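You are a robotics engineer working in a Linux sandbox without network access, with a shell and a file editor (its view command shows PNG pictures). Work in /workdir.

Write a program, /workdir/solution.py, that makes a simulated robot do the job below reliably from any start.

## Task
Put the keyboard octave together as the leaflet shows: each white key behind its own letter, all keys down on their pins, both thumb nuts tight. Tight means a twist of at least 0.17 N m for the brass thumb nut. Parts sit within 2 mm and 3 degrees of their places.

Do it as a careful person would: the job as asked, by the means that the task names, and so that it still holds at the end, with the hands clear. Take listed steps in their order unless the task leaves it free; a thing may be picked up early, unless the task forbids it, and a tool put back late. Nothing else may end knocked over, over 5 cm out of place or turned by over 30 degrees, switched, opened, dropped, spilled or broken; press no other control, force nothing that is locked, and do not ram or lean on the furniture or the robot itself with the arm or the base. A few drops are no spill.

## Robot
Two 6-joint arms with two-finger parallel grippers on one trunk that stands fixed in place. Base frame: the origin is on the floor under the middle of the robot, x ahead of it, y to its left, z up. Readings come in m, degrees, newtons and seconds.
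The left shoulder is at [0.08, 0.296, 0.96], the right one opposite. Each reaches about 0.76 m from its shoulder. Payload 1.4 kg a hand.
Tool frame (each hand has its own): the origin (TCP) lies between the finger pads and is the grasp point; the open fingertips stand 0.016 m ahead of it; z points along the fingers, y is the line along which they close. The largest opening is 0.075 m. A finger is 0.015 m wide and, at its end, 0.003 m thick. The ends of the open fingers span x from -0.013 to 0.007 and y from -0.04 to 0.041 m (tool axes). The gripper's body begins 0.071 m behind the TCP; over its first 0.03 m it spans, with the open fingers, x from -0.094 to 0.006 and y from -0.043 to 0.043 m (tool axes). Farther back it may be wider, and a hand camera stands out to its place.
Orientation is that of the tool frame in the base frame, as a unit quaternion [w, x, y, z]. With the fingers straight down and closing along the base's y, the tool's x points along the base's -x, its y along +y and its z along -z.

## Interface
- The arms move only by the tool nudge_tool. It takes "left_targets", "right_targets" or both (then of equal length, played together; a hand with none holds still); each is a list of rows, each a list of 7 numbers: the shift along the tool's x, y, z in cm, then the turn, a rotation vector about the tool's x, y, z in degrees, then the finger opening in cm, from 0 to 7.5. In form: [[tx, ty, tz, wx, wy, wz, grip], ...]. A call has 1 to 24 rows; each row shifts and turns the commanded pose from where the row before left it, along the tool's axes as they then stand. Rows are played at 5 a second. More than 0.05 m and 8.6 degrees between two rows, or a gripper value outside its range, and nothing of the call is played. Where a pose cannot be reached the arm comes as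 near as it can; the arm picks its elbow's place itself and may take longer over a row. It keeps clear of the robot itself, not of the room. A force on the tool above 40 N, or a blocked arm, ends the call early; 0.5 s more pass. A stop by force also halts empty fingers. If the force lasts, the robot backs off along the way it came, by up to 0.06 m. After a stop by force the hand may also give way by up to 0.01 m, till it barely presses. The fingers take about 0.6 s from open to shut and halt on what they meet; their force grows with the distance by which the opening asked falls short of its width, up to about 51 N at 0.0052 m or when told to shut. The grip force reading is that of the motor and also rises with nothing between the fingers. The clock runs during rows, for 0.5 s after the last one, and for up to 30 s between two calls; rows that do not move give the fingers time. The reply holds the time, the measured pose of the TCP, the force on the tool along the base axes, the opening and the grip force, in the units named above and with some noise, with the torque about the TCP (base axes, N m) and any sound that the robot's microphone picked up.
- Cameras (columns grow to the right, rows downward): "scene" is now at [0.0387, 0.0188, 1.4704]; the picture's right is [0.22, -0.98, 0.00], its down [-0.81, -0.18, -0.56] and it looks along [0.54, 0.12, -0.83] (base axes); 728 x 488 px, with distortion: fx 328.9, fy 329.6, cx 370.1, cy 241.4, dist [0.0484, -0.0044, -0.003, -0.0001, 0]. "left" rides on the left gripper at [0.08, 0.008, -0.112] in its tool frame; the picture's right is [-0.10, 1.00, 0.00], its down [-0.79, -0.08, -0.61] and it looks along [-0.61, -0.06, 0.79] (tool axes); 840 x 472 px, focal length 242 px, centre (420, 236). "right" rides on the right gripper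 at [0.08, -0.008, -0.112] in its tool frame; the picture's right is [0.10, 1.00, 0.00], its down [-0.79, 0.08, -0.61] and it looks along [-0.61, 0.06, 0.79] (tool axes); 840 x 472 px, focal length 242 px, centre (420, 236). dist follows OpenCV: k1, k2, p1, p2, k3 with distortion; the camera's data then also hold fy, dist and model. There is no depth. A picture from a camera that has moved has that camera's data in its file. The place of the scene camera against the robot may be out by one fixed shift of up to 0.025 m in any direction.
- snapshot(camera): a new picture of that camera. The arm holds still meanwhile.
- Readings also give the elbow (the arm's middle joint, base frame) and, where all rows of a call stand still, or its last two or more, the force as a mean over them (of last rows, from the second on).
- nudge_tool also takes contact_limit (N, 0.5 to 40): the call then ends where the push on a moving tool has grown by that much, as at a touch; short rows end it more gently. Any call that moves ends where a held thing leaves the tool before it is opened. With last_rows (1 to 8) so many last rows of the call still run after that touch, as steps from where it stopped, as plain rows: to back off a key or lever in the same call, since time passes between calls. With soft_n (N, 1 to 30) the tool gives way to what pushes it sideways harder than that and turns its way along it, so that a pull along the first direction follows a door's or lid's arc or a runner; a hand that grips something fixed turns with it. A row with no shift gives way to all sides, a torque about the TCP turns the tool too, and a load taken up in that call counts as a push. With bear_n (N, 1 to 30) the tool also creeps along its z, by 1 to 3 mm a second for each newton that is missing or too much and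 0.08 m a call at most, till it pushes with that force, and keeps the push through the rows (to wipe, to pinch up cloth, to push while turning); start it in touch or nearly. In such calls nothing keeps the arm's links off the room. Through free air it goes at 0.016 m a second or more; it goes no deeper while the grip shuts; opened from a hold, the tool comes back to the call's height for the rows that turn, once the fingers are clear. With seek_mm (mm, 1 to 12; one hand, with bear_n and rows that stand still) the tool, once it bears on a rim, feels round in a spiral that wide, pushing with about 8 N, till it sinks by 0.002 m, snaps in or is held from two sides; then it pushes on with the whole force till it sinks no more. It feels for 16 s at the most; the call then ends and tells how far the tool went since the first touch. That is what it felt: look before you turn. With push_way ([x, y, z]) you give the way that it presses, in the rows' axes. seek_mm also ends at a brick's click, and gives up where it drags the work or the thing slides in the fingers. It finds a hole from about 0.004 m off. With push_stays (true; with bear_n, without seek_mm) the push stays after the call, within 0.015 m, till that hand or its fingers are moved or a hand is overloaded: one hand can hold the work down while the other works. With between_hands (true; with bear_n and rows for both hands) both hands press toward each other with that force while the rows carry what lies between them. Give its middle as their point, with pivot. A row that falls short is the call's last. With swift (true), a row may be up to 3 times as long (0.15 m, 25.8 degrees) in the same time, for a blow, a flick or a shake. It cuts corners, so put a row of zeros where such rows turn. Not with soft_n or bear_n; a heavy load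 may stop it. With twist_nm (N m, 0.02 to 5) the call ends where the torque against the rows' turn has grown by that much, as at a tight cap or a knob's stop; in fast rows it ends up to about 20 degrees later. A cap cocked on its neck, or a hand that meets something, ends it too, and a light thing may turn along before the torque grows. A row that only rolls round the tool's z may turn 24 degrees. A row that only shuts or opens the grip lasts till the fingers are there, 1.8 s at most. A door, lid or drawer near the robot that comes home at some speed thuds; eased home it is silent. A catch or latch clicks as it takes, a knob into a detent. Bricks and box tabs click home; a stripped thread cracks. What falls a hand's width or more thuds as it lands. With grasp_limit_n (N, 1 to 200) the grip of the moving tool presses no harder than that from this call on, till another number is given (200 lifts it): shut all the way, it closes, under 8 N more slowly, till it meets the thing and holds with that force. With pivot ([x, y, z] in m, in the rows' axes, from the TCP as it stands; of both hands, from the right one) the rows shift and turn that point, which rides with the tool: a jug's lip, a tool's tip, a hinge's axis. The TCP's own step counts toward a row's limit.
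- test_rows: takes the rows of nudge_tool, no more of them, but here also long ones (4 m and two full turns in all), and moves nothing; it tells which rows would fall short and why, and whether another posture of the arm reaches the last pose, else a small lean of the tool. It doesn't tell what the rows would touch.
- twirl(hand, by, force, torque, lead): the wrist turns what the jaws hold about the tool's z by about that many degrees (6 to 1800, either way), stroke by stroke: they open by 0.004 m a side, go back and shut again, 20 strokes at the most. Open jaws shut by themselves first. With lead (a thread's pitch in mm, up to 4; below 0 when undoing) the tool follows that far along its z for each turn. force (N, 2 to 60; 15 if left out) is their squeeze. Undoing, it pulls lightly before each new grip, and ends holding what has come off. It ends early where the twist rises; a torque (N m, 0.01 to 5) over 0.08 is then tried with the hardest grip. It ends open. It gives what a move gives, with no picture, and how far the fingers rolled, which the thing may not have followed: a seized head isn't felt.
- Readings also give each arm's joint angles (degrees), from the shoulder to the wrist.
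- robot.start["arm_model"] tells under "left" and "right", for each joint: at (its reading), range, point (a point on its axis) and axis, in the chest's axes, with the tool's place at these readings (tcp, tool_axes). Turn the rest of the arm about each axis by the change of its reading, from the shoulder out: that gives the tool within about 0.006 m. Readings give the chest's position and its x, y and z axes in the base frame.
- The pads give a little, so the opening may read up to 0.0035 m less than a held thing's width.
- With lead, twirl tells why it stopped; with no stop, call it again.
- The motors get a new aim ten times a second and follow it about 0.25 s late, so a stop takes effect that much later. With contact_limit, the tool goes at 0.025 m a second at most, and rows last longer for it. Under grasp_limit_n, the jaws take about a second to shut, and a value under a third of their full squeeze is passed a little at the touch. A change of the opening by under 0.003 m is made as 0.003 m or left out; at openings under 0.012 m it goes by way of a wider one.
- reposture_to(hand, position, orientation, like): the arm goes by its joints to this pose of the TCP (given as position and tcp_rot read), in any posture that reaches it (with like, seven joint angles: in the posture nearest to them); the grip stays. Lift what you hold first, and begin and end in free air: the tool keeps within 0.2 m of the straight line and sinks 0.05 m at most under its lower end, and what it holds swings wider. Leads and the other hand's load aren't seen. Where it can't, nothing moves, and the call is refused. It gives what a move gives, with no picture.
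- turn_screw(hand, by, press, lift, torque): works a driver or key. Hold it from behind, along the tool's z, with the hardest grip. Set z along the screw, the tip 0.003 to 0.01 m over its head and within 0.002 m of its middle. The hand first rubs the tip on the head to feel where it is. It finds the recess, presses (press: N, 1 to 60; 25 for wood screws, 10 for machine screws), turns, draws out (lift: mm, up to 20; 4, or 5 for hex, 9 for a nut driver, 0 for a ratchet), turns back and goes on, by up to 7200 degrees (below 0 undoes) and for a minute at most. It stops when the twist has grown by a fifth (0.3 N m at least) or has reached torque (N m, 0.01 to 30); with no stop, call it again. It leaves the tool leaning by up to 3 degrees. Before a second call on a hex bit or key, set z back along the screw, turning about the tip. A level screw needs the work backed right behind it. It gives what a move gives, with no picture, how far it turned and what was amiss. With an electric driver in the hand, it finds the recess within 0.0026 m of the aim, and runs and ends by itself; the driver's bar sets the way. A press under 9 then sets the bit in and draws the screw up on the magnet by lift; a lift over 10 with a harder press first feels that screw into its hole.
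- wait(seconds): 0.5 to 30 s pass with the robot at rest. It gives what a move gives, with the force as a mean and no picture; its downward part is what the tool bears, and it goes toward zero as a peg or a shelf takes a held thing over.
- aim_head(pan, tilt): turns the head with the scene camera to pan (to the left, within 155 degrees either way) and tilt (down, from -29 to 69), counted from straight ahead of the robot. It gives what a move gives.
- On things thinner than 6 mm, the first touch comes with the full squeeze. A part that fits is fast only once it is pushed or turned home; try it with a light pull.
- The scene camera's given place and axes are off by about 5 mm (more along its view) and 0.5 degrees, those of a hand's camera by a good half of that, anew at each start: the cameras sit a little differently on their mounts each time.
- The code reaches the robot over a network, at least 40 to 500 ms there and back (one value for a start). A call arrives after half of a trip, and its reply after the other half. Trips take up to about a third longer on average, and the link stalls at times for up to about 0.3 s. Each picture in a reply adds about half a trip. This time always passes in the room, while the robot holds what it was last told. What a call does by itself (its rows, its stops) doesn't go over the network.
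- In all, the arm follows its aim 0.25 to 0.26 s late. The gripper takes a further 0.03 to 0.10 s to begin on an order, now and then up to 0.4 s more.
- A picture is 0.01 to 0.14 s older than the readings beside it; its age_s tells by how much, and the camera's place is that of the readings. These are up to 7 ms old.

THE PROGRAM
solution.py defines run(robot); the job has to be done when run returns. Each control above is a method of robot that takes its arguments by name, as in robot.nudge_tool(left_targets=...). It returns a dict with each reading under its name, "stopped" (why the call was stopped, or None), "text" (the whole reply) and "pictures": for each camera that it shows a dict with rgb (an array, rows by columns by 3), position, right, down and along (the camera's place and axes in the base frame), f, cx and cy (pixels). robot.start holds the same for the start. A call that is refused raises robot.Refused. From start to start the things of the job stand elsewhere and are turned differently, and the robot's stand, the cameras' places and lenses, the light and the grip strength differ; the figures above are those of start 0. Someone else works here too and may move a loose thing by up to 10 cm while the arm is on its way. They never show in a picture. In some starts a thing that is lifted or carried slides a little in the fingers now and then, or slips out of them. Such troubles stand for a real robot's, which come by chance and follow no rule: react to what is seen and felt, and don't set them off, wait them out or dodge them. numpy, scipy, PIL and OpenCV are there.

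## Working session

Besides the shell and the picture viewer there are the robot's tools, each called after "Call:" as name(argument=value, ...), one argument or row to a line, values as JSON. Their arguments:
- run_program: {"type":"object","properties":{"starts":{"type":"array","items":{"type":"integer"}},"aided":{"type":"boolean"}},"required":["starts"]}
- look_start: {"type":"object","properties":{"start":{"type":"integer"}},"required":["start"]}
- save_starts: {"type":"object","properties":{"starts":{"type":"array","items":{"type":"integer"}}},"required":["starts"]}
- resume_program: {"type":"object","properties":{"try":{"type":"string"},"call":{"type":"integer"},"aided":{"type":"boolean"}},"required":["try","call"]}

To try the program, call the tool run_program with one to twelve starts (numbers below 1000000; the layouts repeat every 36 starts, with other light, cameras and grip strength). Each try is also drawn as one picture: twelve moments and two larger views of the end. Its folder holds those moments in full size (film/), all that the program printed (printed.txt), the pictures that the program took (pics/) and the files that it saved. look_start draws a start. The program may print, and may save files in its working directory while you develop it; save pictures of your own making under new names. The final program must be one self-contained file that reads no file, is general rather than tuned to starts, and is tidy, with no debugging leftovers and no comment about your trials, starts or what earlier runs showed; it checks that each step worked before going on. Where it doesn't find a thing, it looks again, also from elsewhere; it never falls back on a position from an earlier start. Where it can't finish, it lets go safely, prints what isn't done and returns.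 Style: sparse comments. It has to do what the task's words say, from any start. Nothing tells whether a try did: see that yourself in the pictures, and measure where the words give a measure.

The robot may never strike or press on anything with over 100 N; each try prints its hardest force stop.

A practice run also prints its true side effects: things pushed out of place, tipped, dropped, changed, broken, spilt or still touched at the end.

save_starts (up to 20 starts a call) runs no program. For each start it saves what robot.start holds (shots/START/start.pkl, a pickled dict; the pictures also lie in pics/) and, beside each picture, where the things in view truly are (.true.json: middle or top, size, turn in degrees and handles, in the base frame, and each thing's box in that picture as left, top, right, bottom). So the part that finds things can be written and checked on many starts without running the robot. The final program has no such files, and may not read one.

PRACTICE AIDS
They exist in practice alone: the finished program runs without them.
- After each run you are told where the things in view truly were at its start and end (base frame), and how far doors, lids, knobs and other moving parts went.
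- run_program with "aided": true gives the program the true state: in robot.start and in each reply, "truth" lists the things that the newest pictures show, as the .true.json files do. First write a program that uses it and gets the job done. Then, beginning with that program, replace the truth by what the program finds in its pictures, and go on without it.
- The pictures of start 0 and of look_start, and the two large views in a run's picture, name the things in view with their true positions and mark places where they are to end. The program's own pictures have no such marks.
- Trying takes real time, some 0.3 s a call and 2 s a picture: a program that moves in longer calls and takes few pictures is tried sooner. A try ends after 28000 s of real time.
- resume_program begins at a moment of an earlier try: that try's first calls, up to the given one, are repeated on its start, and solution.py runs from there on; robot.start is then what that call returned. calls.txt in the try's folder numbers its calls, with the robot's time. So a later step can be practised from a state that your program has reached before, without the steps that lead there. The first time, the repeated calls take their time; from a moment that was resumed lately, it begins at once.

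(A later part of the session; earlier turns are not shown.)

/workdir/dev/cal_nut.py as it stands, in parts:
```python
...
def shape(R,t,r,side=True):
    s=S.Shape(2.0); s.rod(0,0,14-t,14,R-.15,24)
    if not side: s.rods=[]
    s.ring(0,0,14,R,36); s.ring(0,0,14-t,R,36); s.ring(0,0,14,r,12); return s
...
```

Call:
run_program(
  starts=[11,12,13,14,15,16,17,18,19,20,21],
)

```text
start 11: the program ran to its end; ended at 1265 s after 484 calls; force stops 0; side effects: none; picture: runs/031_start11/film.png
truly, at the start (base frame, m): red dot key middle [0.463, 0.198, 0.748], turned -96.0 degrees; orange dot key middle [0.667, 0.264, 0.748], turned -83.0 degrees; yellow dot key middle [0.516, 0.321, 0.748], turned -95.0 degrees; green dot key middle [0.483, 0.15, 0.748], turned -91.0 degrees; teal dot key middle [0.677, 0.203, 0.748], turned -90.0 degrees; blue dot key middle [0.661, 0.133, 0.748], turned -102.0 degrees; purple dot key middle [0.46, 0.252, 0.748], turned -94.0 degrees; black key middle [0.459, -0.198, 0.754], turned -89.0 degrees; black key middle [0.458, -0.23, 0.754], turned -88.0 degrees; black key middle [0.461, -0.28, 0.754], turned -87.0 degrees; black key middle [0.571, -0.314, 0.754], turned -92.0 degrees; black key middle [0.489, -0.399, 0.754], turned -98.0 degrees; cheek block middle [0.617, -0.19, 0.751], turned -90.0 degrees; cheek block middle [0.667, -0.25, 0.751], turned -94.0 degrees; stop rail middle [0.423, -0.052, 0.746], turned -99.0 degrees; brass thumb nut middle [0.548, -0.255, 0.747], turned -107.0 degrees
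truly, at the end (base frame, m): red dot key middle [0.466, 0.044, 0.773], turned -88.0 degrees; orange dot key middle [0.466, 0.02, 0.773], turned -88.0 degrees; yellow dot key middle [0.468, -0.003, 0.773], turned -87.0 degrees; green dot key middle [0.469, -0.027, 0.773], turned -87.0 degrees; teal dot key middle [0.47, -0.05, 0.773], turned -87.0 degrees; blue dot key middle [0.645, -0.008, 0.748], turned 76.0 degrees; purple dot key middle [0.46, 0.252, 0.748], turned -94.0 degrees; black key middle [0.459, -0.198, 0.754], turned -89.0 degrees; black key middle [0.458, -0.23, 0.754], turned -88.0 degrees; black key middle [0.461, -0.28, 0.754], turned -87.0 degrees; black key middle [0.571, -0.314, 0.754], turned -92.0 degrees; black key middle [0.489, -0.399, 0.754], turned -98.0 degrees; cheek block middle [0.617, -0.19, 0.751], turned -90.0 degrees; cheek block middle [0.667, -0.25, 0.751], turned -94.0 degrees; stop rail middle [0.376, -0.291, 0.746], turned 89.0 degrees; brass thumb nut middle [0.548, -0.255, 0.747], turned -107.0 degrees
Looking again: the left arm stopped (stopped in row 10 (left hand): the held thing left the tool; the commanded pose is now the measured one).
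Looking again: the key A is out of reach.
Looking again: no key A is to be seen.
Looking again: the key A is out of reach.
Looking again: no key A is to be seen.
Looking again: the key A is out of reach.
Looking again: the key A is out of reach.
Looking again: the key A is out of reach.
GAVE UP at 5 no key A is to be seen

start 12: the program ran to its end; ended at 1952 s after 1049 calls; force stops 0; side effects: none; picture: runs/031_start12/film.png
truly, at the start (base frame, m): red dot key middle [0.33, 0.193, 0.748], turned -90.0 degrees; orange dot key middle [0.521, 0.273, 0.748], turned -110.0 degrees; yellow dot key middle [0.312, 0.31, 0.748], turned -102.0 degrees; green dot key middle [0.336, 0.151, 0.748], turned -88.0 degrees; teal dot key middle [0.517, 0.18, 0.748], turned -89.0 degrees; blue dot key middle [0.51, 0.123, 0.748], turned -96.0 degrees; purple dot key middle [0.341, 0.238, 0.748], turned -85.0 degrees; black key middle [0.294, -0.199, 0.754], turned -85.0 degrees; black key middle [0.285, -0.245, 0.754], turned -97.0 degrees; black key middle [0.304, -0.296, 0.754], turned -90.0 degrees; black key middle [0.311, -0.324, 0.754], turned -90.0 degrees; black key middle [0.361, -0.381, 0.754], turned -114.0 degrees; cheek block middle [0.649, -0.328, 0.751], turned -73.0 degrees; cheek block middle [0.501, -0.244, 0.751], turned -96.0 degrees; stop rail middle [0.282, -0.01, 0.746], turned -94.0 degrees; brass thumb nut middle [0.419, -0.299, 0.747], turned -94.0 degrees
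truly, at the end (base frame, m): red dot key middle [0.514, -0.059, 0.773], turned -123.0 degrees; orange dot key middle [0.501, -0.079, 0.773], turned -123.0 degrees; yellow dot key middle [0.488, -0.099, 0.773], turned -123.0 degrees; green dot key middle [0.477, -0.118, 0.773], turned -123.0 degrees; teal dot key middle [0.464, -0.138, 0.773], turned -123.0 degrees; blue dot key middle [0.451, -0.157, 0.773], turned -123.0 degrees; purple dot key middle [0.438, -0.177, 0.773], turned -123.0 degrees; black key middle [0.514, -0.104, 0.779], turned -123.0 degrees; black key middle [0.491, -0.138, 0.779], turned -123.0 degrees; black key middle [0.529, -0.079, 0.779], turned -123.0 degrees; black key middle [0.477, -0.16, 0.779], turned -123.0 degrees; black key middle [0.463, -0.183, 0.779], turned -123.0 degrees; cheek block middle [0.533, -0.038, 0.772], turned -123.0 degrees; cheek block middle [0.428, -0.203, 0.772], turned -122.0 degrees; stop rail middle [0.531, -0.154, 0.788], turned -123.0 degrees; brass thumb nut middle [0.583, -0.071, 0.801], turned -44.0 degrees
Looking again: the right arm can't reach along its way.
DONE real 4312

start 13: the program ran to its end; ended at 2279 s after 1206 calls; force stops 0; side effects: none; picture: runs/031_start13/film.png
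truly, at the start (base frame, m): red dot key middle [0.483, 0.188, 0.748], turned -89.0 degrees; orange dot key middle [0.659, 0.288, 0.748], turned -103.0 degrees; yellow dot key middle [0.493, 0.3, 0.748], turned -100.0 degrees; green dot key middle [0.502, 0.131, 0.748], turned -92.0 degrees; teal dot key middle [0.658, 0.192, 0.748], turned -95.0 degrees; blue dot key middle [0.673, 0.134, 0.748], turned -90.0 degrees; purple dot key middle [0.459, 0.246, 0.748], turned -87.0 degrees; black key middle [0.449, -0.201, 0.754], turned -94.0 degrees; black key middle [0.461, -0.238, 0.754], turned -90.0 degrees; black key middle [0.458, -0.289, 0.754], turned -85.0 degrees; black key middle [0.458, -0.332, 0.754], turned -87.0 degrees; black key middle [0.491, -0.416, 0.754], turned -80.0 degrees; cheek block middle [0.604, -0.201, 0.751], turned -71.0 degrees; cheek block middle [0.682, -0.288, 0.751], turned -97.0 degrees; stop rail middle [0.471, -0.06, 0.746], turned -95.0 degrees; brass thumb nut middle [0.547, -0.314, 0.747], turned -92.0 degrees
truly, at the end (base frame, m): red dot key middle [0.465, 0.038, 0.773], turned -86.0 degrees; orange dot key middle [0.466, 0.015, 0.773], turned -86.0 degrees; yellow dot key middle [0.468, -0.009, 0.773], turned -87.0 degrees; green dot key middle [0.469, -0.032, 0.773], turned -86.0 degrees; teal dot key middle [0.47, -0.055, 0.773], turned -86.0 degrees; blue dot key middle [0.473, -0.079, 0.773], turned -86.0 degrees; purple dot key middle [0.474, -0.102, 0.773], turned -86.0 degrees; black key middle [0.489, 0.031, 0.779], turned -86.0 degrees; black key middle [0.496, -0.066, 0.779], turned -86.0 degrees; black key middle [0.491, 0.002, 0.779], turned -87.0 degrees; black key middle [0.494, -0.039, 0.779],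 turned -86.0 degrees; black key middle [0.497, -0.092, 0.779], turned -87.0 degrees; cheek block middle [0.468, 0.066, 0.772], turned -86.0 degrees; cheek block middle [0.48, -0.129, 0.772], turned -87.0 degrees; stop rail middle [0.535, -0.028, 0.788], turned -87.0 degrees; brass thumb nut middle [0.528, 0.069, 0.801], turned -124.0 degrees
DONE real 5034

start 14: the program ran to its end; ended at 2058 s after 1034 calls; force stops 0; side effects: none; picture: runs/031_start14/film.png
truly, at the start (base frame, m): red dot key middle [0.43, 0.243, 0.748], turned -90.0 degrees; orange dot key middle [0.62, 0.303, 0.748], turned -98.0 degrees; yellow dot key middle [0.473, 0.371, 0.748], turned -88.0 degrees; green dot key middle [0.411, 0.192, 0.748], turned -87.0 degrees; blue dot key middle [0.61, 0.17, 0.748], turned -87.0 degrees; purple dot key middle [0.411, 0.311, 0.748], turned -93.0 degrees; black key middle [0.383, -0.132, 0.754], turned -60.0 degrees; black key middle [0.431, -0.186, 0.754], turned -92.0 degrees; black key middle [0.437, -0.226, 0.754], turned -98.0 degrees; black key middle [0.414, -0.266, 0.754], turned -87.0 degrees; black key middle [0.447, -0.356, 0.754], turned -71.0 degrees; cheek block middle [0.737, -0.345, 0.751], turned 32.0 degrees; cheek block middle [0.576, -0.193, 0.751], turned -55.0 degrees; stop rail middle [0.377, 0.039, 0.746], turned -110.0 degrees; brass thumb nut middle [0.521, -0.302, 0.747], turned -118.0 degrees; key frame middle [0.55, 0.02, 0.773], turned -90.0 degrees
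truly, at the end (base frame, m): red dot key middle [0.449, 0.092, 0.773], turned -91.0 degrees; orange dot key middle [0.449, 0.068, 0.773], turned -91.0 degrees; yellow dot key middle [0.449, 0.045, 0.773], turned -91.0 degrees; green dot key middle [0.448, 0.022, 0.773], turned -91.0 degrees; teal dot key middle [0.448, -0.002, 0.773], turned -91.0 degrees; blue dot key middle [0.447, -0.025, 0.773], turned -91.0 degrees; purple dot key middle [0.447, -0.048, 0.773], turned -91.0 degrees; black key middle [0.473, 0.083, 0.779], turned -91.0 degrees; black key middle [0.472, 0.013, 0.779], turned -91.0 degrees; black key middle [0.471, -0.013, 0.779], turned -91.0 degrees; black key middle [0.473, 0.054, 0.779], turned -91.0 degrees; black key middle [0.471, -0.04, 0.779], turned -91.0 degrees; cheek block middle [0.451, -0.076, 0.772], turned 89.0 degrees; cheek block middle [0.455, 0.12, 0.772], turned -91.0 degrees; stop rail middle [0.513, 0.02, 0.788], turned -91.0 degrees; brass thumb nut middle [0.515, 0.118, 0.801], turned -50.0 degrees
Looking again: the right arm stopped (stopped in row 7 (right hand): the held thing left the tool; the commanded pose is now the measured one).
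Looking again: the right arm can't reach along its way.
Looking again: the thumb nut is not between the fingers.
Looking again: the thumb nut is not between the fingers.
Looking again: the right arm can't reach along its way.
Looking again: the thumb nut is not between the fingers.
Looking again: the thumb nut is not between the fingers.
Looking again: the thumb nut is not between the fingers.
GAVE UP at 16 the thumb nut is not between the fingers

start 15: the program ran to its end; ended at 1843 s after 906 calls; force stops 0; side effects: none; picture: runs/031_start15/film.png
truly, at the start (base frame, m): red dot key middle [0.458, 0.301, 0.748], turned -87.0 degrees; orange dot key middle [0.715, 0.352, 0.748], turned -86.0 degrees; yellow dot key middle [0.502, 0.403, 0.748], turned -79.0 degrees; green dot key middle [0.47, 0.235, 0.748], turned -85.0 degrees; teal dot key middle [0.652, 0.302, 0.748], turned -92.0 degrees; blue dot key middle [0.651, 0.231, 0.748], turned -100.0 degrees; purple dot key middle [0.48, 0.346, 0.748], turned -90.0 degrees; black key middle [0.491, -0.104, 0.754], turned -85.0 degrees; black key middle [0.478, -0.146, 0.754], turned -85.0 degrees; black key middle [0.477, -0.192, 0.754], turned -92.0 degrees; black key middle [0.469, -0.232, 0.754], turned -85.0 degrees; black key middle [0.486, -0.27, 0.754], turned -84.0 degrees; cheek block middle [0.558, -0.327, 0.751], turned -91.0 degrees; cheek block middle [0.639, -0.107, 0.751], turned -102.0 degrees; stop rail middle [0.417, 0.038, 0.746], turned -98.0 degrees; brass thumb nut middle [0.586, -0.23, 0.747], turned -53.0 degrees
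truly, at the end (base frame, m): red dot key middle [0.464, 0.137, 0.773], turned -91.0 degrees; orange dot key middle [0.463, 0.113, 0.773], turned -91.0 degrees; yellow dot key middle [0.462, 0.09, 0.773], turned -91.0 degrees; green dot key middle [0.462, 0.067, 0.773], turned -92.0 degrees; teal dot key middle [0.461, 0.043, 0.773], turned -91.0 degrees; blue dot key middle [0.461, 0.02, 0.773], turned -92.0 degrees; purple dot key middle [0.461, -0.004, 0.773], turned -91.0 degrees; black key middle [0.487, 0.127, 0.779], turned -91.0 degrees; black key middle [0.485, 0.031, 0.779], turned -92.0 degrees; black key middle [0.486, 0.058, 0.779], turned -91.0 degrees; black key middle [0.487, 0.098, 0.779], turned -91.0 degrees; black key middle [0.485, 0.004, 0.779], turned -91.0 degrees; cheek block middle [0.47, 0.164, 0.772], turned 89.0 degrees; cheek block middle [0.465, -0.032, 0.772], turned -91.0 degrees; stop rail middle [0.527, 0.064, 0.788], turned -91.0 degrees; brass thumb nut middle [0.53, 0.162, 0.801], turned -40.0 degrees
Looking again: the key E is not where it was.
Looking again: the left arm can't reach along its way.
DONE real 3541

start 16: the program ran to its end; ended at 2055 s after 1171 calls; force stops 0; side effects: none; picture: runs/031_start16/film.png
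truly, at the start (base frame, m): red dot key middle [0.47, 0.296, 0.748], turned -87.0 degrees; orange dot key middle [0.671, 0.391, 0.748], turned -111.0 degrees; yellow dot key middle [0.496, 0.409, 0.748], turned -88.0 degrees; green dot key middle [0.473, 0.245, 0.748], turned -93.0 degrees; teal dot key middle [0.65, 0.289, 0.748], turned -93.0 degrees; blue dot key middle [0.652, 0.239, 0.748], turned -92.0 degrees; purple dot key middle [0.459, 0.353, 0.748], turned -83.0 degrees; black key middle [0.435, -0.102, 0.754], turned -85.0 degrees; black key middle [0.502, -0.146, 0.754], turned -90.0 degrees; black key middle [0.463, -0.187, 0.754], turned -90.0 degrees; black key middle [0.443, -0.225, 0.754], turned -86.0 degrees; black key middle [0.511, -0.311, 0.754], turned -104.0 degrees; cheek block middle [0.705, -0.253, 0.751], turned 10.0 degrees; cheek block middle [0.638, -0.091, 0.751], turned -89.0 degrees; stop rail middle [0.429, 0.041, 0.746], turned 118.0 degrees; brass thumb nut middle [0.563, -0.217, 0.747], turned -74.0 degrees
truly, at the end (base frame, m): red dot key middle [0.485, 0.137, 0.773], turned -93.0 degrees; orange dot key middle [0.484, 0.114, 0.773], turned -93.0 degrees; yellow dot key middle [0.483, 0.09, 0.773], turned -93.0 degrees; green dot key middle [0.482, 0.068, 0.773], turned -93.0 degrees; teal dot key middle [0.48, 0.044, 0.773], turned -93.0 degrees; blue dot key middle [0.48, 0.021, 0.773], turned -93.0 degrees; purple dot key middle [0.478, -0.003, 0.773], turned -93.0 degrees; black key middle [0.508, 0.128, 0.779], turned -92.0 degrees; black key middle [0.504, 0.031, 0.779], turned -93.0 degrees; black key middle [0.505, 0.057, 0.779], turned -93.0 degrees; black key middle [0.507, 0.099, 0.779], turned -93.0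 degrees; black key middle [0.502, 0.005, 0.779], turned -93.0 degrees; cheek block middle [0.482, -0.031, 0.772], turned -93.0 degrees; cheek block middle [0.49, 0.165, 0.772], turned -93.0 degrees; stop rail middle [0.547, 0.064, 0.788], turned 87.0 degrees; brass thumb nut middle [0.551, 0.162, 0.801], turned -2.0 degrees
Looking again: the cheek block sits badly in the fingers.
DONE real 4084

start 17: the program ran to its end; ended at 2059 s after 1195 calls; force stops 0; side effects: none; picture: runs/031_start17/film.png
truly, at the start (base frame, m): red dot key middle [0.327, 0.241, 0.748], turned -100.0 degrees; orange dot key middle [0.612, 0.309, 0.748], turned -94.0 degrees; yellow dot key middle [0.396, 0.349, 0.748], turned -87.0 degrees; green dot key middle [0.33, 0.19, 0.748], turned -90.0 degrees; teal dot key middle [0.513, 0.24, 0.748], turned -88.0 degrees; blue dot key middle [0.505, 0.178, 0.748], turned -88.0 degrees; purple dot key middle [0.34, 0.306, 0.748], turned -89.0 degrees; black key middle [0.304, -0.122, 0.754], turned -86.0 degrees; black key middle [0.309, -0.18, 0.754], turned -95.0 degrees; black key middle [0.309, -0.227, 0.754], turned -104.0 degrees; black key middle [0.349, -0.272, 0.754], turned -89.0 degrees; black key middle [0.333, -0.368, 0.754], turned -85.0 degrees; cheek block middle [0.465, -0.197, 0.751], turned -112.0 degrees; cheek block middle [0.566, -0.378, 0.751], turned -84.0 degrees; stop rail middle [0.276, 0.051, 0.746], turned 109.0 degrees; brass thumb nut middle [0.443, -0.306, 0.747], turned -98.0 degrees
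truly, at the end (base frame, m): red dot key middle [0.46, 0.09, 0.773], turned -90.0 degrees; orange dot key middle [0.46, 0.067, 0.773], turned -91.0 degrees; yellow dot key middle [0.46, 0.043, 0.773], turned -91.0 degrees; green dot key middle [0.46, 0.02, 0.773], turned -91.0 degrees; teal dot key middle [0.459, -0.004, 0.773], turned -90.0 degrees; blue dot key middle [0.459, -0.028, 0.773], turned -91.0 degrees; purple dot key middle [0.459, -0.051, 0.773], turned -91.0 degrees; black key middle [0.484, 0.081, 0.779], turned -91.0 degrees; black key middle [0.483, -0.016, 0.779], turned -90.0 degrees; black key middle [0.482, -0.042, 0.779], turned -91.0 degrees; black key middle [0.484, 0.01, 0.779], turned -91.0 degrees; black key middle [0.483, 0.051, 0.779], turned -91.0 degrees; cheek block middle [0.466, 0.117, 0.772], turned -91.0 degrees; cheek block middle [0.464, -0.078, 0.772], turned -91.0 degrees; stop rail middle [0.524, 0.02, 0.788], turned 89.0 degrees; brass thumb nut middle [0.526, 0.116, 0.801], turned -19.0 degrees
Looking again: the right arm can't reach along its way.
DONE real 4065

start 18: the program ran to its end; ended at 2008 s after 1085 calls; force stops 0; side effects: none; picture: runs/031_start18/film.png
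truly, at the start (base frame, m): red dot key middle [0.354, 0.336, 0.748], turned -86.0 degrees; orange dot key middle [0.562, 0.396, 0.748], turned -90.0 degrees; yellow dot key middle [0.426, 0.451, 0.748], turned -83.0 degrees; green dot key middle [0.38, 0.29, 0.748], turned -90.0 degrees; teal dot key middle [0.57, 0.345, 0.748], turned -98.0 degrees; blue dot key middle [0.551, 0.27, 0.748], turned -86.0 degrees; purple dot key middle [0.389, 0.391, 0.748], turned -94.0 degrees; black key middle [0.39, -0.037, 0.754], turned -69.0 degrees; black key middle [0.353, -0.092, 0.754], turned -101.0 degrees; black key middle [0.361, -0.131, 0.754], turned -90.0 degrees; black key middle [0.425, -0.17, 0.754], turned -101.0 degrees; black key middle [0.388, -0.263, 0.754], turned -113.0 degrees; cheek block middle [0.577, -0.048, 0.751], turned -87.0 degrees; cheek block middle [0.619, -0.194, 0.751], turned 162.0 degrees; stop rail middle [0.355, 0.147, 0.746], turned -79.0 degrees; brass thumb nut middle [0.467, -0.226, 0.747], turned -102.0 degrees
truly, at the end (base frame, m): red dot key middle [0.467, 0.19, 0.773], turned -91.0 degrees; orange dot key middle [0.467, 0.166, 0.773], turned -91.0 degrees; yellow dot key middle [0.466, 0.143, 0.773], turned -90.0 degrees; green dot key middle [0.467, 0.12, 0.773], turned -90.0 degrees; teal dot key middle [0.466, 0.096, 0.773], turned -91.0 degrees; blue dot key middle [0.466, 0.072, 0.773], turned -91.0 degrees; purple dot key middle [0.466, 0.049, 0.773], turned -91.0 degrees; black key middle [0.49, 0.085, 0.779], turned -90.0 degrees; black key middle [0.491, 0.181, 0.779], turned -90.0 degrees; black key middle [0.49, 0.152, 0.779], turned -90.0 degrees; black key middle [0.489, 0.058, 0.779], turned -91.0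 degrees; black key middle [0.489, 0.111, 0.779], turned -91.0 degrees; cheek block middle [0.472, 0.217, 0.772], turned -91.0 degrees; cheek block middle [0.47, 0.023, 0.772], turned 89.0 degrees; stop rail middle [0.531, 0.118, 0.788], turned -91.0 degrees; brass thumb nut middle [0.532, 0.217, 0.801], turned -38.0 degrees
Looking again: the cheek block is not where it was.
Looking again: the cheek block sits badly in the fingers.
Looking again: the cheek block sits badly in the fingers.
DONE real 4063

start 19: the program ran to its end; ended at 2502 s after 1490 calls; force stops 0; side effects: none; picture: runs/031_start19/film.png
truly, at the start (base frame, m): red dot key middle [0.378, 0.144, 0.748], turned -94.0 degrees; orange dot key middle [0.576, 0.194, 0.748], turned -93.0 degrees; yellow dot key middle [0.409, 0.266, 0.748], turned -88.0 degrees; green dot key middle [0.362, 0.081, 0.748], turned -90.0 degrees; teal dot key middle [0.562, 0.136, 0.748], turned -83.0 degrees; blue dot key middle [0.549, 0.071, 0.748], turned -92.0 degrees; purple dot key middle [0.394, 0.211, 0.748], turned -95.0 degrees; black key middle [0.364, -0.226, 0.754], turned -97.0 degrees; black key middle [0.388, -0.288, 0.754], turned -79.0 degrees; black key middle [0.341, -0.334, 0.754], turned -84.0 degrees; black key middle [0.354, -0.383, 0.754], turned -89.0 degrees; black key middle [0.491, -0.484, 0.754], turned -84.0 degrees; cheek block middle [0.536, -0.265, 0.751], turned -94.0 degrees; cheek block middle [0.593, -0.33, 0.751], turned -80.0 degrees; stop rail middle [0.309, -0.077, 0.746], turned -86.0 degrees; brass thumb nut middle [0.551, -0.432, 0.747], turned -83.0 degrees
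truly, at the end (base frame, m): red dot key middle [0.466, -0.011, 0.773], turned -88.0 degrees; orange dot key middle [0.467, -0.034, 0.773], turned -87.0 degrees; yellow dot key middle [0.468, -0.057, 0.773], turned -87.0 degrees; green dot key middle [0.47, -0.081, 0.773], turned -88.0 degrees; teal dot key middle [0.471, -0.104, 0.773], turned -87.0 degrees; blue dot key middle [0.472, -0.128, 0.773], turned -88.0 degrees; purple dot key middle [0.473, -0.151, 0.773], turned -88.0 degrees; black key middle [0.494, -0.089, 0.779], turned -87.0 degrees; black key middle [0.495, -0.115, 0.779], turned -88.0 degrees; black key middle [0.491, -0.018, 0.779], turned -87.0 degrees; black key middle [0.493, -0.048, 0.779], turned -88.0 degrees; black key middle [0.496, -0.141, 0.779], turned -88.0 degrees; cheek block middle [0.47, 0.017, 0.772], turned -88.0 degrees; cheek block middle [0.478, -0.178, 0.772], turned -87.0 degrees; stop rail middle [0.534, -0.078, 0.788], turned -88.0 degrees; brass thumb nut middle [0.539, -0.176, 0.801], turned -57.0 degrees
Looking again: the stop rail doesn't go down.
Looking again: the stop rail doesn't go down.
DONE real 6113

start 20: the program ran to its end; ended at 1926 s after 1089 calls; force stops 0; side effects: none; picture: runs/031_start20/film.png
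truly, at the start (base frame, m): red dot key middle [0.393, 0.291, 0.748], turned -98.0 degrees; orange dot key middle [0.578, 0.36, 0.748], turned -87.0 degrees; yellow dot key middle [0.416, 0.413, 0.748], turned -83.0 degrees; green dot key middle [0.371, 0.226, 0.748], turned -88.0 degrees; teal dot key middle [0.563, 0.296, 0.748], turned -87.0 degrees; blue dot key middle [0.554, 0.228, 0.748], turned -88.0 degrees; purple dot key middle [0.358, 0.353, 0.748], turned -86.0 degrees; black key middle [0.345, -0.102, 0.754], turned -95.0 degrees; black key middle [0.386, -0.142, 0.754], turned -97.0 degrees; black key middle [0.382, -0.195, 0.754], turned -91.0 degrees; black key middle [0.397, -0.239, 0.754], turned -90.0 degrees; black key middle [0.476, -0.321, 0.754], turned -97.0 degrees; cheek block middle [0.533, -0.104, 0.751], turned -100.0 degrees; cheek block middle [0.644, -0.263, 0.751], turned -154.0 degrees; stop rail middle [0.33, 0.04, 0.746], turned 73.0 degrees; brass thumb nut middle [0.479, -0.272, 0.747], turned -84.0 degrees
truly, at the end (base frame, m): red dot key middle [0.482, 0.142, 0.773], turned -90.0 degrees; orange dot key middle [0.482, 0.118, 0.773], turned -90.0 degrees; yellow dot key middle [0.482, 0.095, 0.773], turned -90.0 degrees; green dot key middle [0.482, 0.072, 0.773], turned -90.0 degrees; teal dot key middle [0.482, 0.048, 0.773], turned -90.0 degrees; blue dot key middle [0.482, 0.025, 0.773], turned -90.0 degrees; purple dot key middle [0.482, 0.001, 0.773], turned -90.0 degrees; black key middle [0.506, 0.133, 0.779], turned -90.0 degrees; black key middle [0.506, 0.063, 0.779], turned -90.0 degrees; black key middle [0.506, 0.103, 0.779], turned -90.0 degrees; black key middle [0.506, 0.036, 0.779], turned -91.0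 degrees; black key middle [0.506, 0.01, 0.779], turned -90.0 degrees; cheek block middle [0.487, 0.169, 0.772], turned -90.0 degrees; cheek block middle [0.486, -0.026, 0.772], turned -90.0 degrees; stop rail middle [0.547, 0.071, 0.788], turned 90.0 degrees; brass thumb nut middle [0.546, -0.026, 0.801], turned -88.0 degrees
Looking again: the cheek block is not where it was.
Looking again: the thumb nut is not where it was.
DONE real 4037

start 21: the program ran to its end; ended at 2218 s after 1170 calls; force stops 0; side effects: none; picture: runs/031_start21/film.png
truly, at the start (base frame, m): red dot key middle [0.477, 0.285, 0.748], turned -92.0 degrees; orange dot key middle [0.743, 0.356, 0.748], turned -109.0 degrees; yellow dot key middle [0.51, 0.396, 0.748], turned -85.0 degrees; green dot key middle [0.484, 0.221, 0.748], turned -86.0 degrees; teal dot key middle [0.662, 0.293, 0.748], turned -90.0 degrees; blue dot key middle [0.662, 0.221, 0.748], turned -90.0 degrees; purple dot key middle [0.454, 0.336, 0.748], turned -93.0 degrees; black key middle [0.472, -0.096, 0.754], turned -88.0 degrees; black key middle [0.462, -0.148, 0.754], turned -96.0 degrees; black key middle [0.453, -0.191, 0.754], turned -90.0 degrees; black key middle [0.461, -0.224, 0.754], turned -90.0 degrees; black key middle [0.596, -0.338, 0.754], turned -113.0 degrees; cheek block middle [0.449, 0.087, 0.751], turned 15.0 degrees; cheek block middle [0.661, -0.137, 0.751], turned 37.0 degrees; stop rail middle [0.38, -0.015, 0.746], turned 94.0 degrees; brass thumb nut middle [0.574, -0.186, 0.747], turned -80.0 degrees
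truly, at the end (base frame, m): red dot key middle [0.504, 0.14, 0.773], turned -93.0 degrees; orange dot key middle [0.503, 0.116, 0.773], turned -93.0 degrees; yellow dot key middle [0.502, 0.093, 0.773], turned -93.0 degrees; green dot key middle [0.501, 0.07, 0.773], turned -93.0 degrees; teal dot key middle [0.499, 0.046, 0.773], turned -93.0 degrees; blue dot key middle [0.497, 0.023, 0.773], turned -93.0 degrees; purple dot key middle [0.497, 0.0, 0.773], turned -93.0 degrees; black key middle [0.526, 0.1, 0.779], turned -93.0 degrees; black key middle [0.528, 0.13, 0.779], turned -93.0 degrees; black key middle [0.524, 0.06, 0.779], turned -93.0 degrees; black key middle [0.522, 0.034, 0.779], turned -93.0 degrees; black key middle [0.521, 0.007, 0.779], turned -93.0 degrees; cheek block middle [0.511, 0.166, 0.772], turned 87.0 degrees; cheek block middle [0.499, -0.028, 0.772], turned 87.0 degrees; stop rail middle [0.565, 0.067, 0.788], turned -93.0 degrees; brass thumb nut middle [0.571, 0.163, 0.801], turned -22.0 degrees
DONE real 4487
```

```bash
cd /workdir; grep -n "RAISED\|STOPPED\|TEXT\|carry \|survey=\|drag\|scan\|pick=\|locate" runs/031_start11/trace.txt | awk '$2>=230' | cut -c1-330 | tail -62
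```

```text
87: 230  407  carry F(482,129,-1)0.00 left cost 0.7 tilt 28 at [-23.   0.  10.] -> None
88: 232  411    locate= 1.00/151 fix [ 0.85 -0.7   0.9 ] yaw -1.2
89: 234  414    locate= 1.00/183 fix [ 0.63 -1.11  0.77] yaw -1.1
90: 238  420   pick= open 11.4 score 0.94 in hand [ 0.33 -0.09  0.57 -0.03 -0.6  -0.34]
105: 256  445  carry G(676,179,0)0.00 left cost 2.0 tilt 42 at [-20.   0.   4.] -> None
106: 258  450    locate= 1.00/110 fix [-1.67 -2.34 -0.29] yaw 0.1
107: 260  452    locate= 1.00/114 fix [-1.82 -3.02  0.03] yaw 0.1
108: 268  463   pick= open 11.1 score 0.92 in hand [ 0.24  0.15  1.56 -0.01 -0.07  0.38]
123: 289  493  carry A(660,110,-14)0.00 left cost 2.0 tilt 42 at [-20.   0.   4.] -> None
124: 291  498    locate= 1.00/88 fix [-0.63 -0.96  0.77] yaw -12.2
125: 293  500    locate= 0.96/145 fix [-1.1  -1.01  0.04] yaw -12.2
126: 300  510   pick= open 11.0 score 0.93 in hand [-0.5   0.05  0.45  0.07  0.07  0.03]
128: 301  514    STOPPED stopped in row 10 (left hand): the held thing left the tool; the commanded pose is now the measured one
129: 302  515   thread RAISED Stopped('the left arm stopped (stopped in row 10 (left hand): the held thing left the tool; the commanded pose is now the measured one)')
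130: 302  515  carry RAISED Stopped('the left arm stopped (stopped in row 10 (left hand): the held thing left the tool; the commanded pose is now the measured one)')
131: 312  554  survey= frame [457.66 -47.87   2.5 ] 0.88 B(459,231,-3)0.00 black(460,-302,3)0.37 black(457,-252,2)0.36 black(570,-337,-1)0.34 black(487,-422,-8)0.34 black(457,-219,0)0.28 rail(374,-313,89)0.56 cheek(616,-211,0)0.49 cheek(666,-272,175)0.34 nut(547,-276,0)0.59 nut(619,-377,0)0.55 missing ['A']
132: 312  554  scan ['A']
133: 322  591  scan= B(459,231,-3)0.00 black(460,-302,3)0.37 black(457,-252,2)0.36 black(570,-337,-1)0.34 black(487,-422,-8)0.34 black(457,-219,0)0.28 rail(374,-313,89)0.56 cheek(616,-211,0)0.49 cheek(666,-272,175)0.34 nut(547,-276,0)0.59 nut(619,-377,0)0.55 A(808,-297,131)0.00
134: 331  632  survey= frame [457.72 -47.83   2.49] 0.88 B(460,231,-3)0.00 black(460,-302,2)0.38 black(457,-252,2)0.34 black(487,-422,-7)0.33 black(570,-336,-2)0.32 black(457,-219,0)0.30 rail(374,-313,89)0.59 cheek(616,-212,0)0.46 cheek(666,-272,175)0.37 nut(547,-277,0)0.59 nut(619,-377,0)0.40 missing ['A']
135: 331  632  scan ['A']
136: 350  709  scan= B(460,231,-3)0.00 black(460,-302,2)0.38 black(457,-252,2)0.34 black(487,-422,-7)0.33 black(570,-336,-2)0.32 black(457,-219,0)0.30 rail(374,-313,89)0.59 cheek(616,-212,0)0.46 cheek(666,-272,175)0.37 nut(547,-277,0)0.59 nut(619,-377,0)0.40
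137: 359  751  survey= frame [457.67 -47.86   2.58] 0.86 B(459,231,-3)0.00 black(460,-302,3)0.38 black(457,-252,2)0.36 black(570,-336,-1)0.34 black(487,-422,-8)0.32 black(457,-219,0)0.31 rail(374,-313,89)0.56 cheek(616,-211,0)0.48 cheek(666,-272,175)0.36 nut(547,-277,0)0.59 nut(619,-377,0)0.55 missing ['A']
138: 359  751  scan ['A']
139: 365  772  scan= B(459,231,-3)0.00 black(460,-302,3)0.38 black(457,-252,2)0.36 black(570,-336,-1)0.34 black(487,-422,-8)0.32 black(457,-219,0)0.31 rail(374,-313,89)0.56 cheek(616,-211,0)0.48 cheek(666,-272,175)0.36 nut(547,-277,0)0.59 nut(619,-377,0)0.55 A(746,-150,94)0.00
140: 375  817  survey= frame [457.63 -47.84   2.5 ] 0.88 B(459,231,-3)0.00 black(460,-302,2)0.38 black(457,-252,1)0.35 black(487,-422,-8)0.33 black(570,-336,-2)0.33 black(458,-219,0)0.26 rail(374,-313,89)0.59 cheek(616,-212,0)0.48 cheek(666,-272,175)0.38 nut(547,-277,0)0.60 nut(619,-377,0)0.46 missing ['A']
141: 375  817  scan ['A']
142: 394  894  scan= B(459,231,-3)0.00 black(460,-302,2)0.38 black(457,-252,1)0.35 black(487,-422,-8)0.33 black(570,-336,-2)0.33 black(458,-219,0)0.26 rail(374,-313,89)0.59 cheek(616,-212,0)0.48 cheek(666,-272,175)0.38 nut(547,-277,0)0.60 nut(619,-377,0)0.46
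143: 403  935  survey= frame [457.67 -47.77   2.46] 0.87 B(459,231,-3)0.00 black(460,-302,3)0.38 black(457,-252,2)0.35 black(487,-422,-8)0.34 black(570,-336,-2)0.33 black(457,-219,0)0.28 rail(374,-313,89)0.60 cheek(616,-212,0)0.50 cheek(666,-272,175)0.40 nut(547,-277,0)0.58 nut(619,-378,0)0.42 missing ['A']
144: 403  935  scan ['A']
145: 413  971  scan= B(459,231,-3)0.00 black(460,-302,3)0.38 black(457,-252,2)0.35 black(487,-422,-8)0.34 black(570,-336,-2)0.33 black(457,-219,0)0.28 rail(374,-313,89)0.60 cheek(616,-212,0)0.50 cheek(666,-272,175)0.40 nut(547,-277,0)0.58 nut(619,-378,0)0.42 A(808,-301,133)0.00
146: 422 1013  survey= frame [457.68 -47.77   2.45] 0.88 B(460,231,-3)0.00 black(460,-302,3)0.39 black(457,-252,2)0.37 black(569,-336,-2)0.33 black(487,-422,-8)0.33 black(457,-219,1)0.30 rail(374,-313,89)0.58 cheek(616,-212,0)0.47 cheek(666,-272,175)0.36 nut(547,-277,0)0.58 nut(619,-378,0)0.43 missing ['A']
147: 422 1013  scan ['A']
148: 432 1050  scan= B(460,231,-3)0.00 black(460,-302,3)0.39 black(457,-252,2)0.37 black(569,-336,-2)0.33 black(487,-422,-8)0.33 black(457,-219,1)0.30 rail(374,-313,89)0.58 cheek(616,-212,0)0.47 cheek(666,-272,175)0.36 nut(547,-277,0)0.58 nut(619,-378,0)0.43 A(811,-296,131)0.00
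149: 441 1092  survey= frame [457.6  -47.83   2.51] 0.87 B(459,231,-4)0.00 black(460,-302,3)0.38 black(457,-252,2)0.34 black(487,-422,-8)0.33 black(570,-336,-1)0.33 black(457,-219,1)0.29 rail(374,-313,89)0.57 cheek(616,-211,0)0.48 cheek(666,-272,175)0.39 nut(547,-276,0)0.58 nut(619,-378,-1)0.54 missing ['A']
150: 441 1092  scan ['A']
151: 451 1129  scan= B(459,231,-4)0.00 black(460,-302,3)0.38 black(457,-252,2)0.34 black(487,-422,-8)0.33 black(570,-336,-1)0.33 black(457,-219,1)0.29 rail(374,-313,89)0.57 cheek(616,-211,0)0.48 cheek(666,-272,175)0.39 nut(547,-276,0)0.58 nut(619,-378,-1)0.54 A(809,-297,130)0.00
152: 460 1172  survey= frame [457.67 -47.89   2.54] 0.88 B(460,231,-3)0.00 black(460,-302,3)0.35 black(457,-252,2)0.35 black(487,-422,-8)0.32 black(570,-337,-1)0.31 black(457,-219,1)0.27 rail(374,-313,89)0.60 cheek(616,-211,0)0.52 cheek(666,-272,175)0.33 nut(547,-276,0)0.59 nut(619,-377,0)0.45 missing ['A']
153: 460 1172  scan ['A']
154: 479 1249  scan= B(460,231,-3)0.00 black(460,-302,3)0.35 black(457,-252,2)0.35 black(487,-422,-8)0.32 black(570,-337,-1)0.31 black(457,-219,1)0.27 rail(374,-313,89)0.60 cheek(616,-211,0)0.52 cheek(666,-272,175)0.33 nut(547,-276,0)0.59 nut(619,-377,0)0.45
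```

```bash
cd /workdir; grep  "RAISED\|STOPPED\|TEXT\|carry \|survey=\|drag\|scan\|pick=\|locate" runs/031_start14/trace.txt | tail -70 | cut -c1-200 | head -48
```

```text
 661 1183  drag right
 663 1190   locate= 0.87/233 fix [-1.71  3.55 -1.81] yaw 122.5
 673 1216  survey= frame [457.55  25.03  -0.56] 0.87 rail(596,-357,14)0.39 cheek(657,-263,139)0.51 nut(541,-298,0)0.58 nut(708,-230,0)0.49 missing []
 673 1216  carry cheek(657,-263,139)0.51 right cost 1.7 tilt 42 at [-27.   0.  13.] -> None
 675 1229    locate= 0.96/111 fix [ 0.33  3.27 -1.49] yaw -40.7
 677 1232    locate= 0.97/137 fix [ 1.22  3.67 -1.5 ] yaw -40.8
 684 1243   pick= open 25.9 score 0.93 in hand [ 0.13  0.02 -0.36 -0.02 -0.32  0.16]
 711 1287  carry rail(596,-357,14)0.39 right cost 0.8 tilt 28 at [-55.   0.   4.] -> None
 713 1293    locate= 0.97/160 fix [ 3.23  5.54 -2.28] yaw 14.5
 715 1296    locate= 0.97/202 fix [ 3.55  4.93 -2.51] yaw 14.5
 719 1303   pick= open 16.7 score 0.94 in hand [ 0.45  0.26 -0.42 -0.02 -0.22  0.35]
 803 1493  carry nut(541,-298,0)0.58 right cost 1.6 tilt 42 at [-1.  0.  4.] -> None
 806 1503    locate= 0.99/56 fix [-0.68  4.14 -1.51] yaw -39.5
 808 1505    locate= 1.00/57 fix [ 0.5   3.64 -1.95] yaw -39.5
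 813 1514   pick= open 22.4 score 0.95 in hand [-1.58 -0.02  1.73 -0.01 -1.27 -0.  ]
 908 1760    STOPPED stopped in row 5 (left hand): the torque grew by the amount asked; the commanded pose is now the measured one
 909 1761   stroke RAISED Stopped('the left arm stopped (stopped in row 5 (left hand): the torque grew by the amount asked; the commanded pose is now the measured one)')
 918 1778  survey= frame [457.71  25.37  -0.82] 0.86 nut(708,-230,0)0.49 missing []
 918 1778  carry nut(708,-230,0)0.49 right cost 1.7 tilt 42 at [-1.  0.  4.] -> None
 921 1787    locate= 1.00/55 fix [-0.5   2.39 -0.8 ] yaw -0.6
 923 1790    locate= 0.98/56 fix [ 0.17  4.18 -1.26] yaw -0.6
 931 1804    STOPPED stopped in row 7 (right hand): the held thing left the tool; the commanded pose is now the measured one
 932 1805   pick RAISED Stopped('the right arm stopped (stopped in row 7 (right hand): the held thing left the tool; the commanded pose is now the measured one)')
 932 1805  carry RAISED Stopped('the right arm stopped (stopped in row 7 (right hand): the held thing left the tool; the commanded pose is now the measured one)')
 937 1818  survey= frame [457.71  25.36  -0.81] 0.86 nut(710,-216,0)0.14 missing []
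 937 1818  carry nut(710,-216,0)0.14 right cost 2.1 tilt 36 at [-2.  0.  4.] -> None
 940 1826    locate= 0.74/53 fix [-12.04   0.48   1.23] yaw 0.6
 940 1826   pick RAISED Trouble("the right arm can't reach along its way")
 940 1826  carry RAISED Trouble("the right arm can't reach along its way")
 945 1840  survey= frame [457.71  25.36  -0.82] 0.87 nut(709,-216,1)0.14 missing []
 945 1840  carry nut(709,-216,1)0.14 right cost 2.1 tilt 47 at [-0.  0.  4.] -> None
 948 1849    locate= 0.69/55 fix [-4.39 -0.6   0.16] yaw 1.0
 950 1852    locate= 0.76/54 fix [-11.47  -3.29   0.99] yaw 1.0
 952 1857   pick RAISED Mislaid('the thumb nut is not between the fingers')
 952 1857  carry RAISED Mislaid('the thumb nut is not between the fingers')
 957 1870  survey= frame [457.71  25.36  -0.81] 0.87 nut(709,-212,0)0.13 missing []
 957 1870  carry nut(709,-212,0)0.13 right cost 4.7 tilt 42 at [-1.  0.  4.] -> None
 960 1879    locate= 0.63/56 fix [-10.79  -0.45  -2.4 ] yaw -0.8
 962 1882    locate= 0.63/57 fix [-10.39   0.11  -2.93] yaw -0.8
 967 1891   pick RAISED Mislaid('the thumb nut is not between the fingers')
 967 1891  carry RAISED Mislaid('the thumb nut is not between the fingers')
 972 1904  survey= frame [457.71  25.37  -0.81] 0.87 nut(705,-206,0)0.32 missing []
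 972 1904  carry nut(705,-206,0)0.32 right cost 4.8 tilt 36 at [-2.  0.  4.] -> None
 975 1913    locate= 0.75/54 fix [-13.88   0.88  -0.07] yaw -0.6
 975 1913   pick RAISED Trouble("the right arm can't reach along its way")
 975 1913  carry RAISED Trouble("the right arm can't reach along its way")
 980 1926  survey= frame [457.71  25.35  -0.82] 0.87 nut(705,-206,0)0.30 missing []
 980 1926  carry nut(705,-206,0)0.30 right cost 5.1 tilt 47 at [-0.  0.  4.] -> None
```

View /workdir/runs/031_start11/film.png

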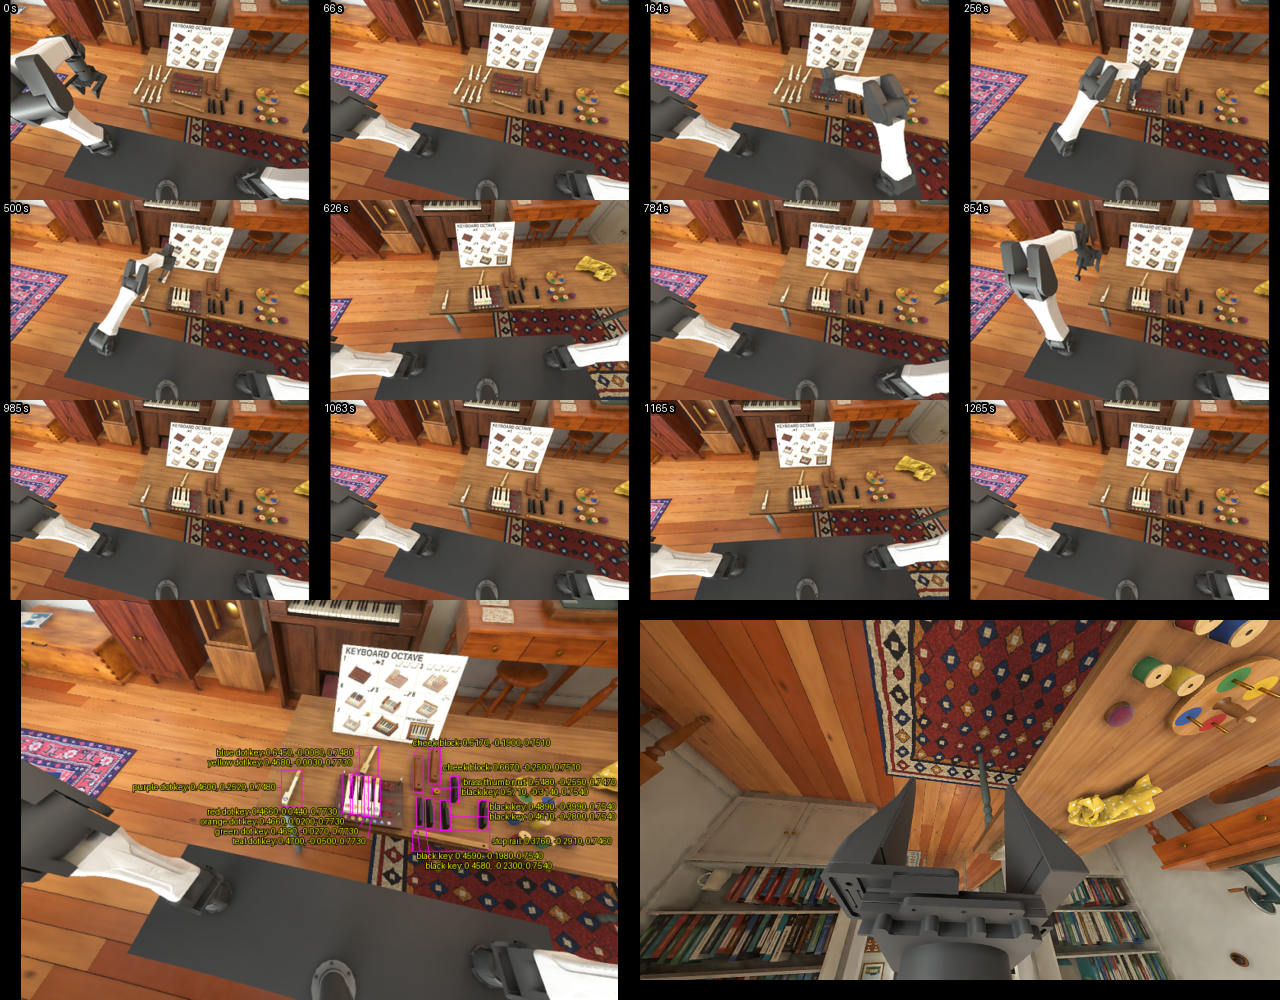

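```bash
cd /workdir; ls runs/031_start11/pics | tail -70 | head -16; ls runs/031_start14/ | grep "d09[2-9]"; ls runs/031_start14/pics | tail -30 | head -30 | tr '\n' ' '; cat dev/sh.py; cat dev/lib0.py | head -40
```

```text
413_scene.json
413_scene.png
415_scene.json
415_scene.png
418_left.json
418_left.png
422_right.json
422_right.png
427_left.json
427_left.png
430_right.json
430_right.png
433_left.json
433_left.png
436_right.json
436_right.png
d0921_locate.jpg
d0923_locate.jpg
d0932_pickX.jpg
d0940_locate.jpg
d0940_pickX.jpg
d0948_locate.jpg
d0950_locate.jpg
d0952_pickX.jpg
d0960_locate.jpg
d0962_locate.jpg
d0967_pickX.jpg
d0975_locate.jpg
d0975_pickX.jpg
d0983_locate.jpg
d0985_locate.jpg
d0988_pickX.jpg
d0996_locate.jpg
d0998_locate.jpg
877_right.json 877_right.png 880_right.json 880_right.png 885_right.json 885_right.png 887_right.json 887_right.png 889_right.json 889_right.png 896_left.json 896_left.png 899_left.json 899_left.png 925_left.json 925_left.png 949_left.json 949_left.png 973_left.json 973_left.png 977_scene.json 977_scene.png 980_right.json 980_right.png 982_right.json 982_right.png 996_scene.json 996_scene.png 999_right.json 999_right.png import sys,glob,cv2,numpy as np
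exec(open('/workdir/dev/dv.py').read())
a=sys.argv[1].split('.'); d=glob.glob('/workdir/runs/%03d_start%s'%(int(a[0]),a[1] if a[1:] else '*'))[0]; sc=float(sys.argv[2]); ims=[]
for a in sys.argv[3:]:
    for f in sorted(glob.glob(d+'/'+a)):
        if f.endswith('json'): continue
        im=cv2.imread(f)
        if '/pics/' in f and 'scene' not in f: im=im[::-1,::-1].copy()
        im=cv2.resize(im,None,fx=sc,fy=sc,interpolation=cv2.INTER_AREA if sc<1 else cv2.INTER_CUBIC); cv2.putText(im,os.path.basename(f)[:-4],(4,14),0,.5,(255,0,255),1); ims.append(im)
sheet(ims)
import numpy as np, time, pickle, os
from scipy.spatial.transform import Rotation as Rot
def q2R(q): return Rot.from_quat([q[1],q[2],q[3],q[0]]).as_matrix()
def R2q(R):
    q=Rot.from_matrix(R).as_quat(); return [q[3],q[0],q[1],q[2]]
def rv(v): return Rot.from_rotvec(v).as_matrix()
def logR(R): return Rot.from_matrix(R).as_rotvec()
def Rz(a): return rv([0,0,np.radians(a)])
def Ry(a): return rv([0,np.radians(a),0])
def Rx(a): return rv([np.radians(a),0,0])
DOWN=np.diag([-1.,1,-1])
def ori(yaw,tilt): return Rz(yaw)@Ry(-tilt)@DOWN
J=[0,1,3,4,5,6]
class Kin:
    def __init__(s,m,chest):
        s.at=np.array(m['at'])[J]; s.rng=np.array(m['range'])[J]
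        s.pt=np.array(m['point'])[J]+chest; s.ax=np.array(m['axis'],float)[J]; s.ax/=np.linalg.norm(s.ax,axis=1)[:,None]
        s.tcp=np.array(m['tcp'])+chest
        u,_,vt=np.linalg.svd(np.array(m['tool_axes']).T); s.R=u@vt
    def fk(s,q,jac=False):
        R=np.eye(3);t=np.zeros(3);A=[];P=[]
        for i in range(6):
            A.append(R@s.ax[i]);P.append(R@s.pt[i]+t)
            r=rv(s.ax[i]*np.radians(q[i]-s.at[i])); t=t+R@(s.pt[i]-r@s.pt[i]); R=R@r
        p=R@s.tcp+t
        if jac:
            A=np.array(A);P=np.array(P)
            return p,R@s.R,np.vstack([np.cross(A,p-P).T,A.T])
        return p,R@s.R
    def ik(s,p,R,q0=None):
        q=np.array(s.at if q0 is None else q0,float)
        for i in range(60):
            pp,RR,Jm=s.fk(q,True)
            e=np.r_[p-pp,0.2*logR(R@RR.T)]; Jm[3:]*=0.2
            if np.linalg.norm(e)<1e-5: break
            d=np.linalg.solve(Jm.T@Jm+1e-5*np.eye(6),Jm.T@e); d*=min(1,0.4/np.abs(d).max())
            q=np.clip(q+np.degrees(d),s.rng[:,0],s.rng[:,1])
        return q,np.linalg.norm(e)
class Arm:
    def __init__(s,robot,h):
```

```bash
cd /workdir; ls runs/031_start11/pics | grep png | awk -F_ '$1>=295 && $1<=325' | tr '\n' ' '; ls runs/031_start11/ | grep "^d030"; cat > /tmp/c.py <<'EOF'
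import cv2,numpy as np,glob
d='/workdir/runs/031_start11/pics/'
fs=sorted(f for f in glob.glob(d+'*.png') if 296<=int(f.split('/')[-1].split('_')[0])<=322)
a=cv2.imread([f for f in fs if 'scene' in f][0]); a=cv2.resize(a[110:290,330:570],None,fx=3,fy=3,interpolation=cv2.INTER_CUBIC)
l=[f for f in fs if 'left' in f]; print(l)
b=cv2.imread(l[-1])[::-1,::-1]; b=cv2.resize(b,(720,405))
c=cv2.imread('/workdir/runs/031_start14/d0950_locate.jpg'); c=cv2.resize(c,None,fx=540/c.shape[0],fy=540/c.shape[0])[:,:720]
e=cv2.imread('/workdir/runs/031_start14/d0985_locate.jpg'); e=cv2.resize(e,None,fx=405/e.shape[0],fy=405/e.shape[0])[:,:720]
out=np.zeros((945,1440,3),np.uint8); out[:540,:720]=a; out[540:,:720]=b; out[:540,720:720+c.shape[1]]=c; out[540:540+e.shape[0],720:720+e.shape[1]]=e; cv2.imwrite('/tmp/a.png',out)
EOF
python /tmp/c.py
```

```text
302_left.png 304_left.png 312_left.png 315_left.png 317_left.png 319_left.png 324_left.png d0300_pick.jpgTraceback (most recent call last):
  File "/tmp/c.py", line 4, in <module>
    a=cv2.imread([f for f in fs if 'scene' in f][0]); a=cv2.resize(a[110:290,330:570],None,fx=3,fy=3,interpolation=cv2.INTER_CUBIC)
                 ~~~~~~~~~~~~~~~~~~~~~~~~~~~~~~~^^^
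IndexError: list index out of range
```

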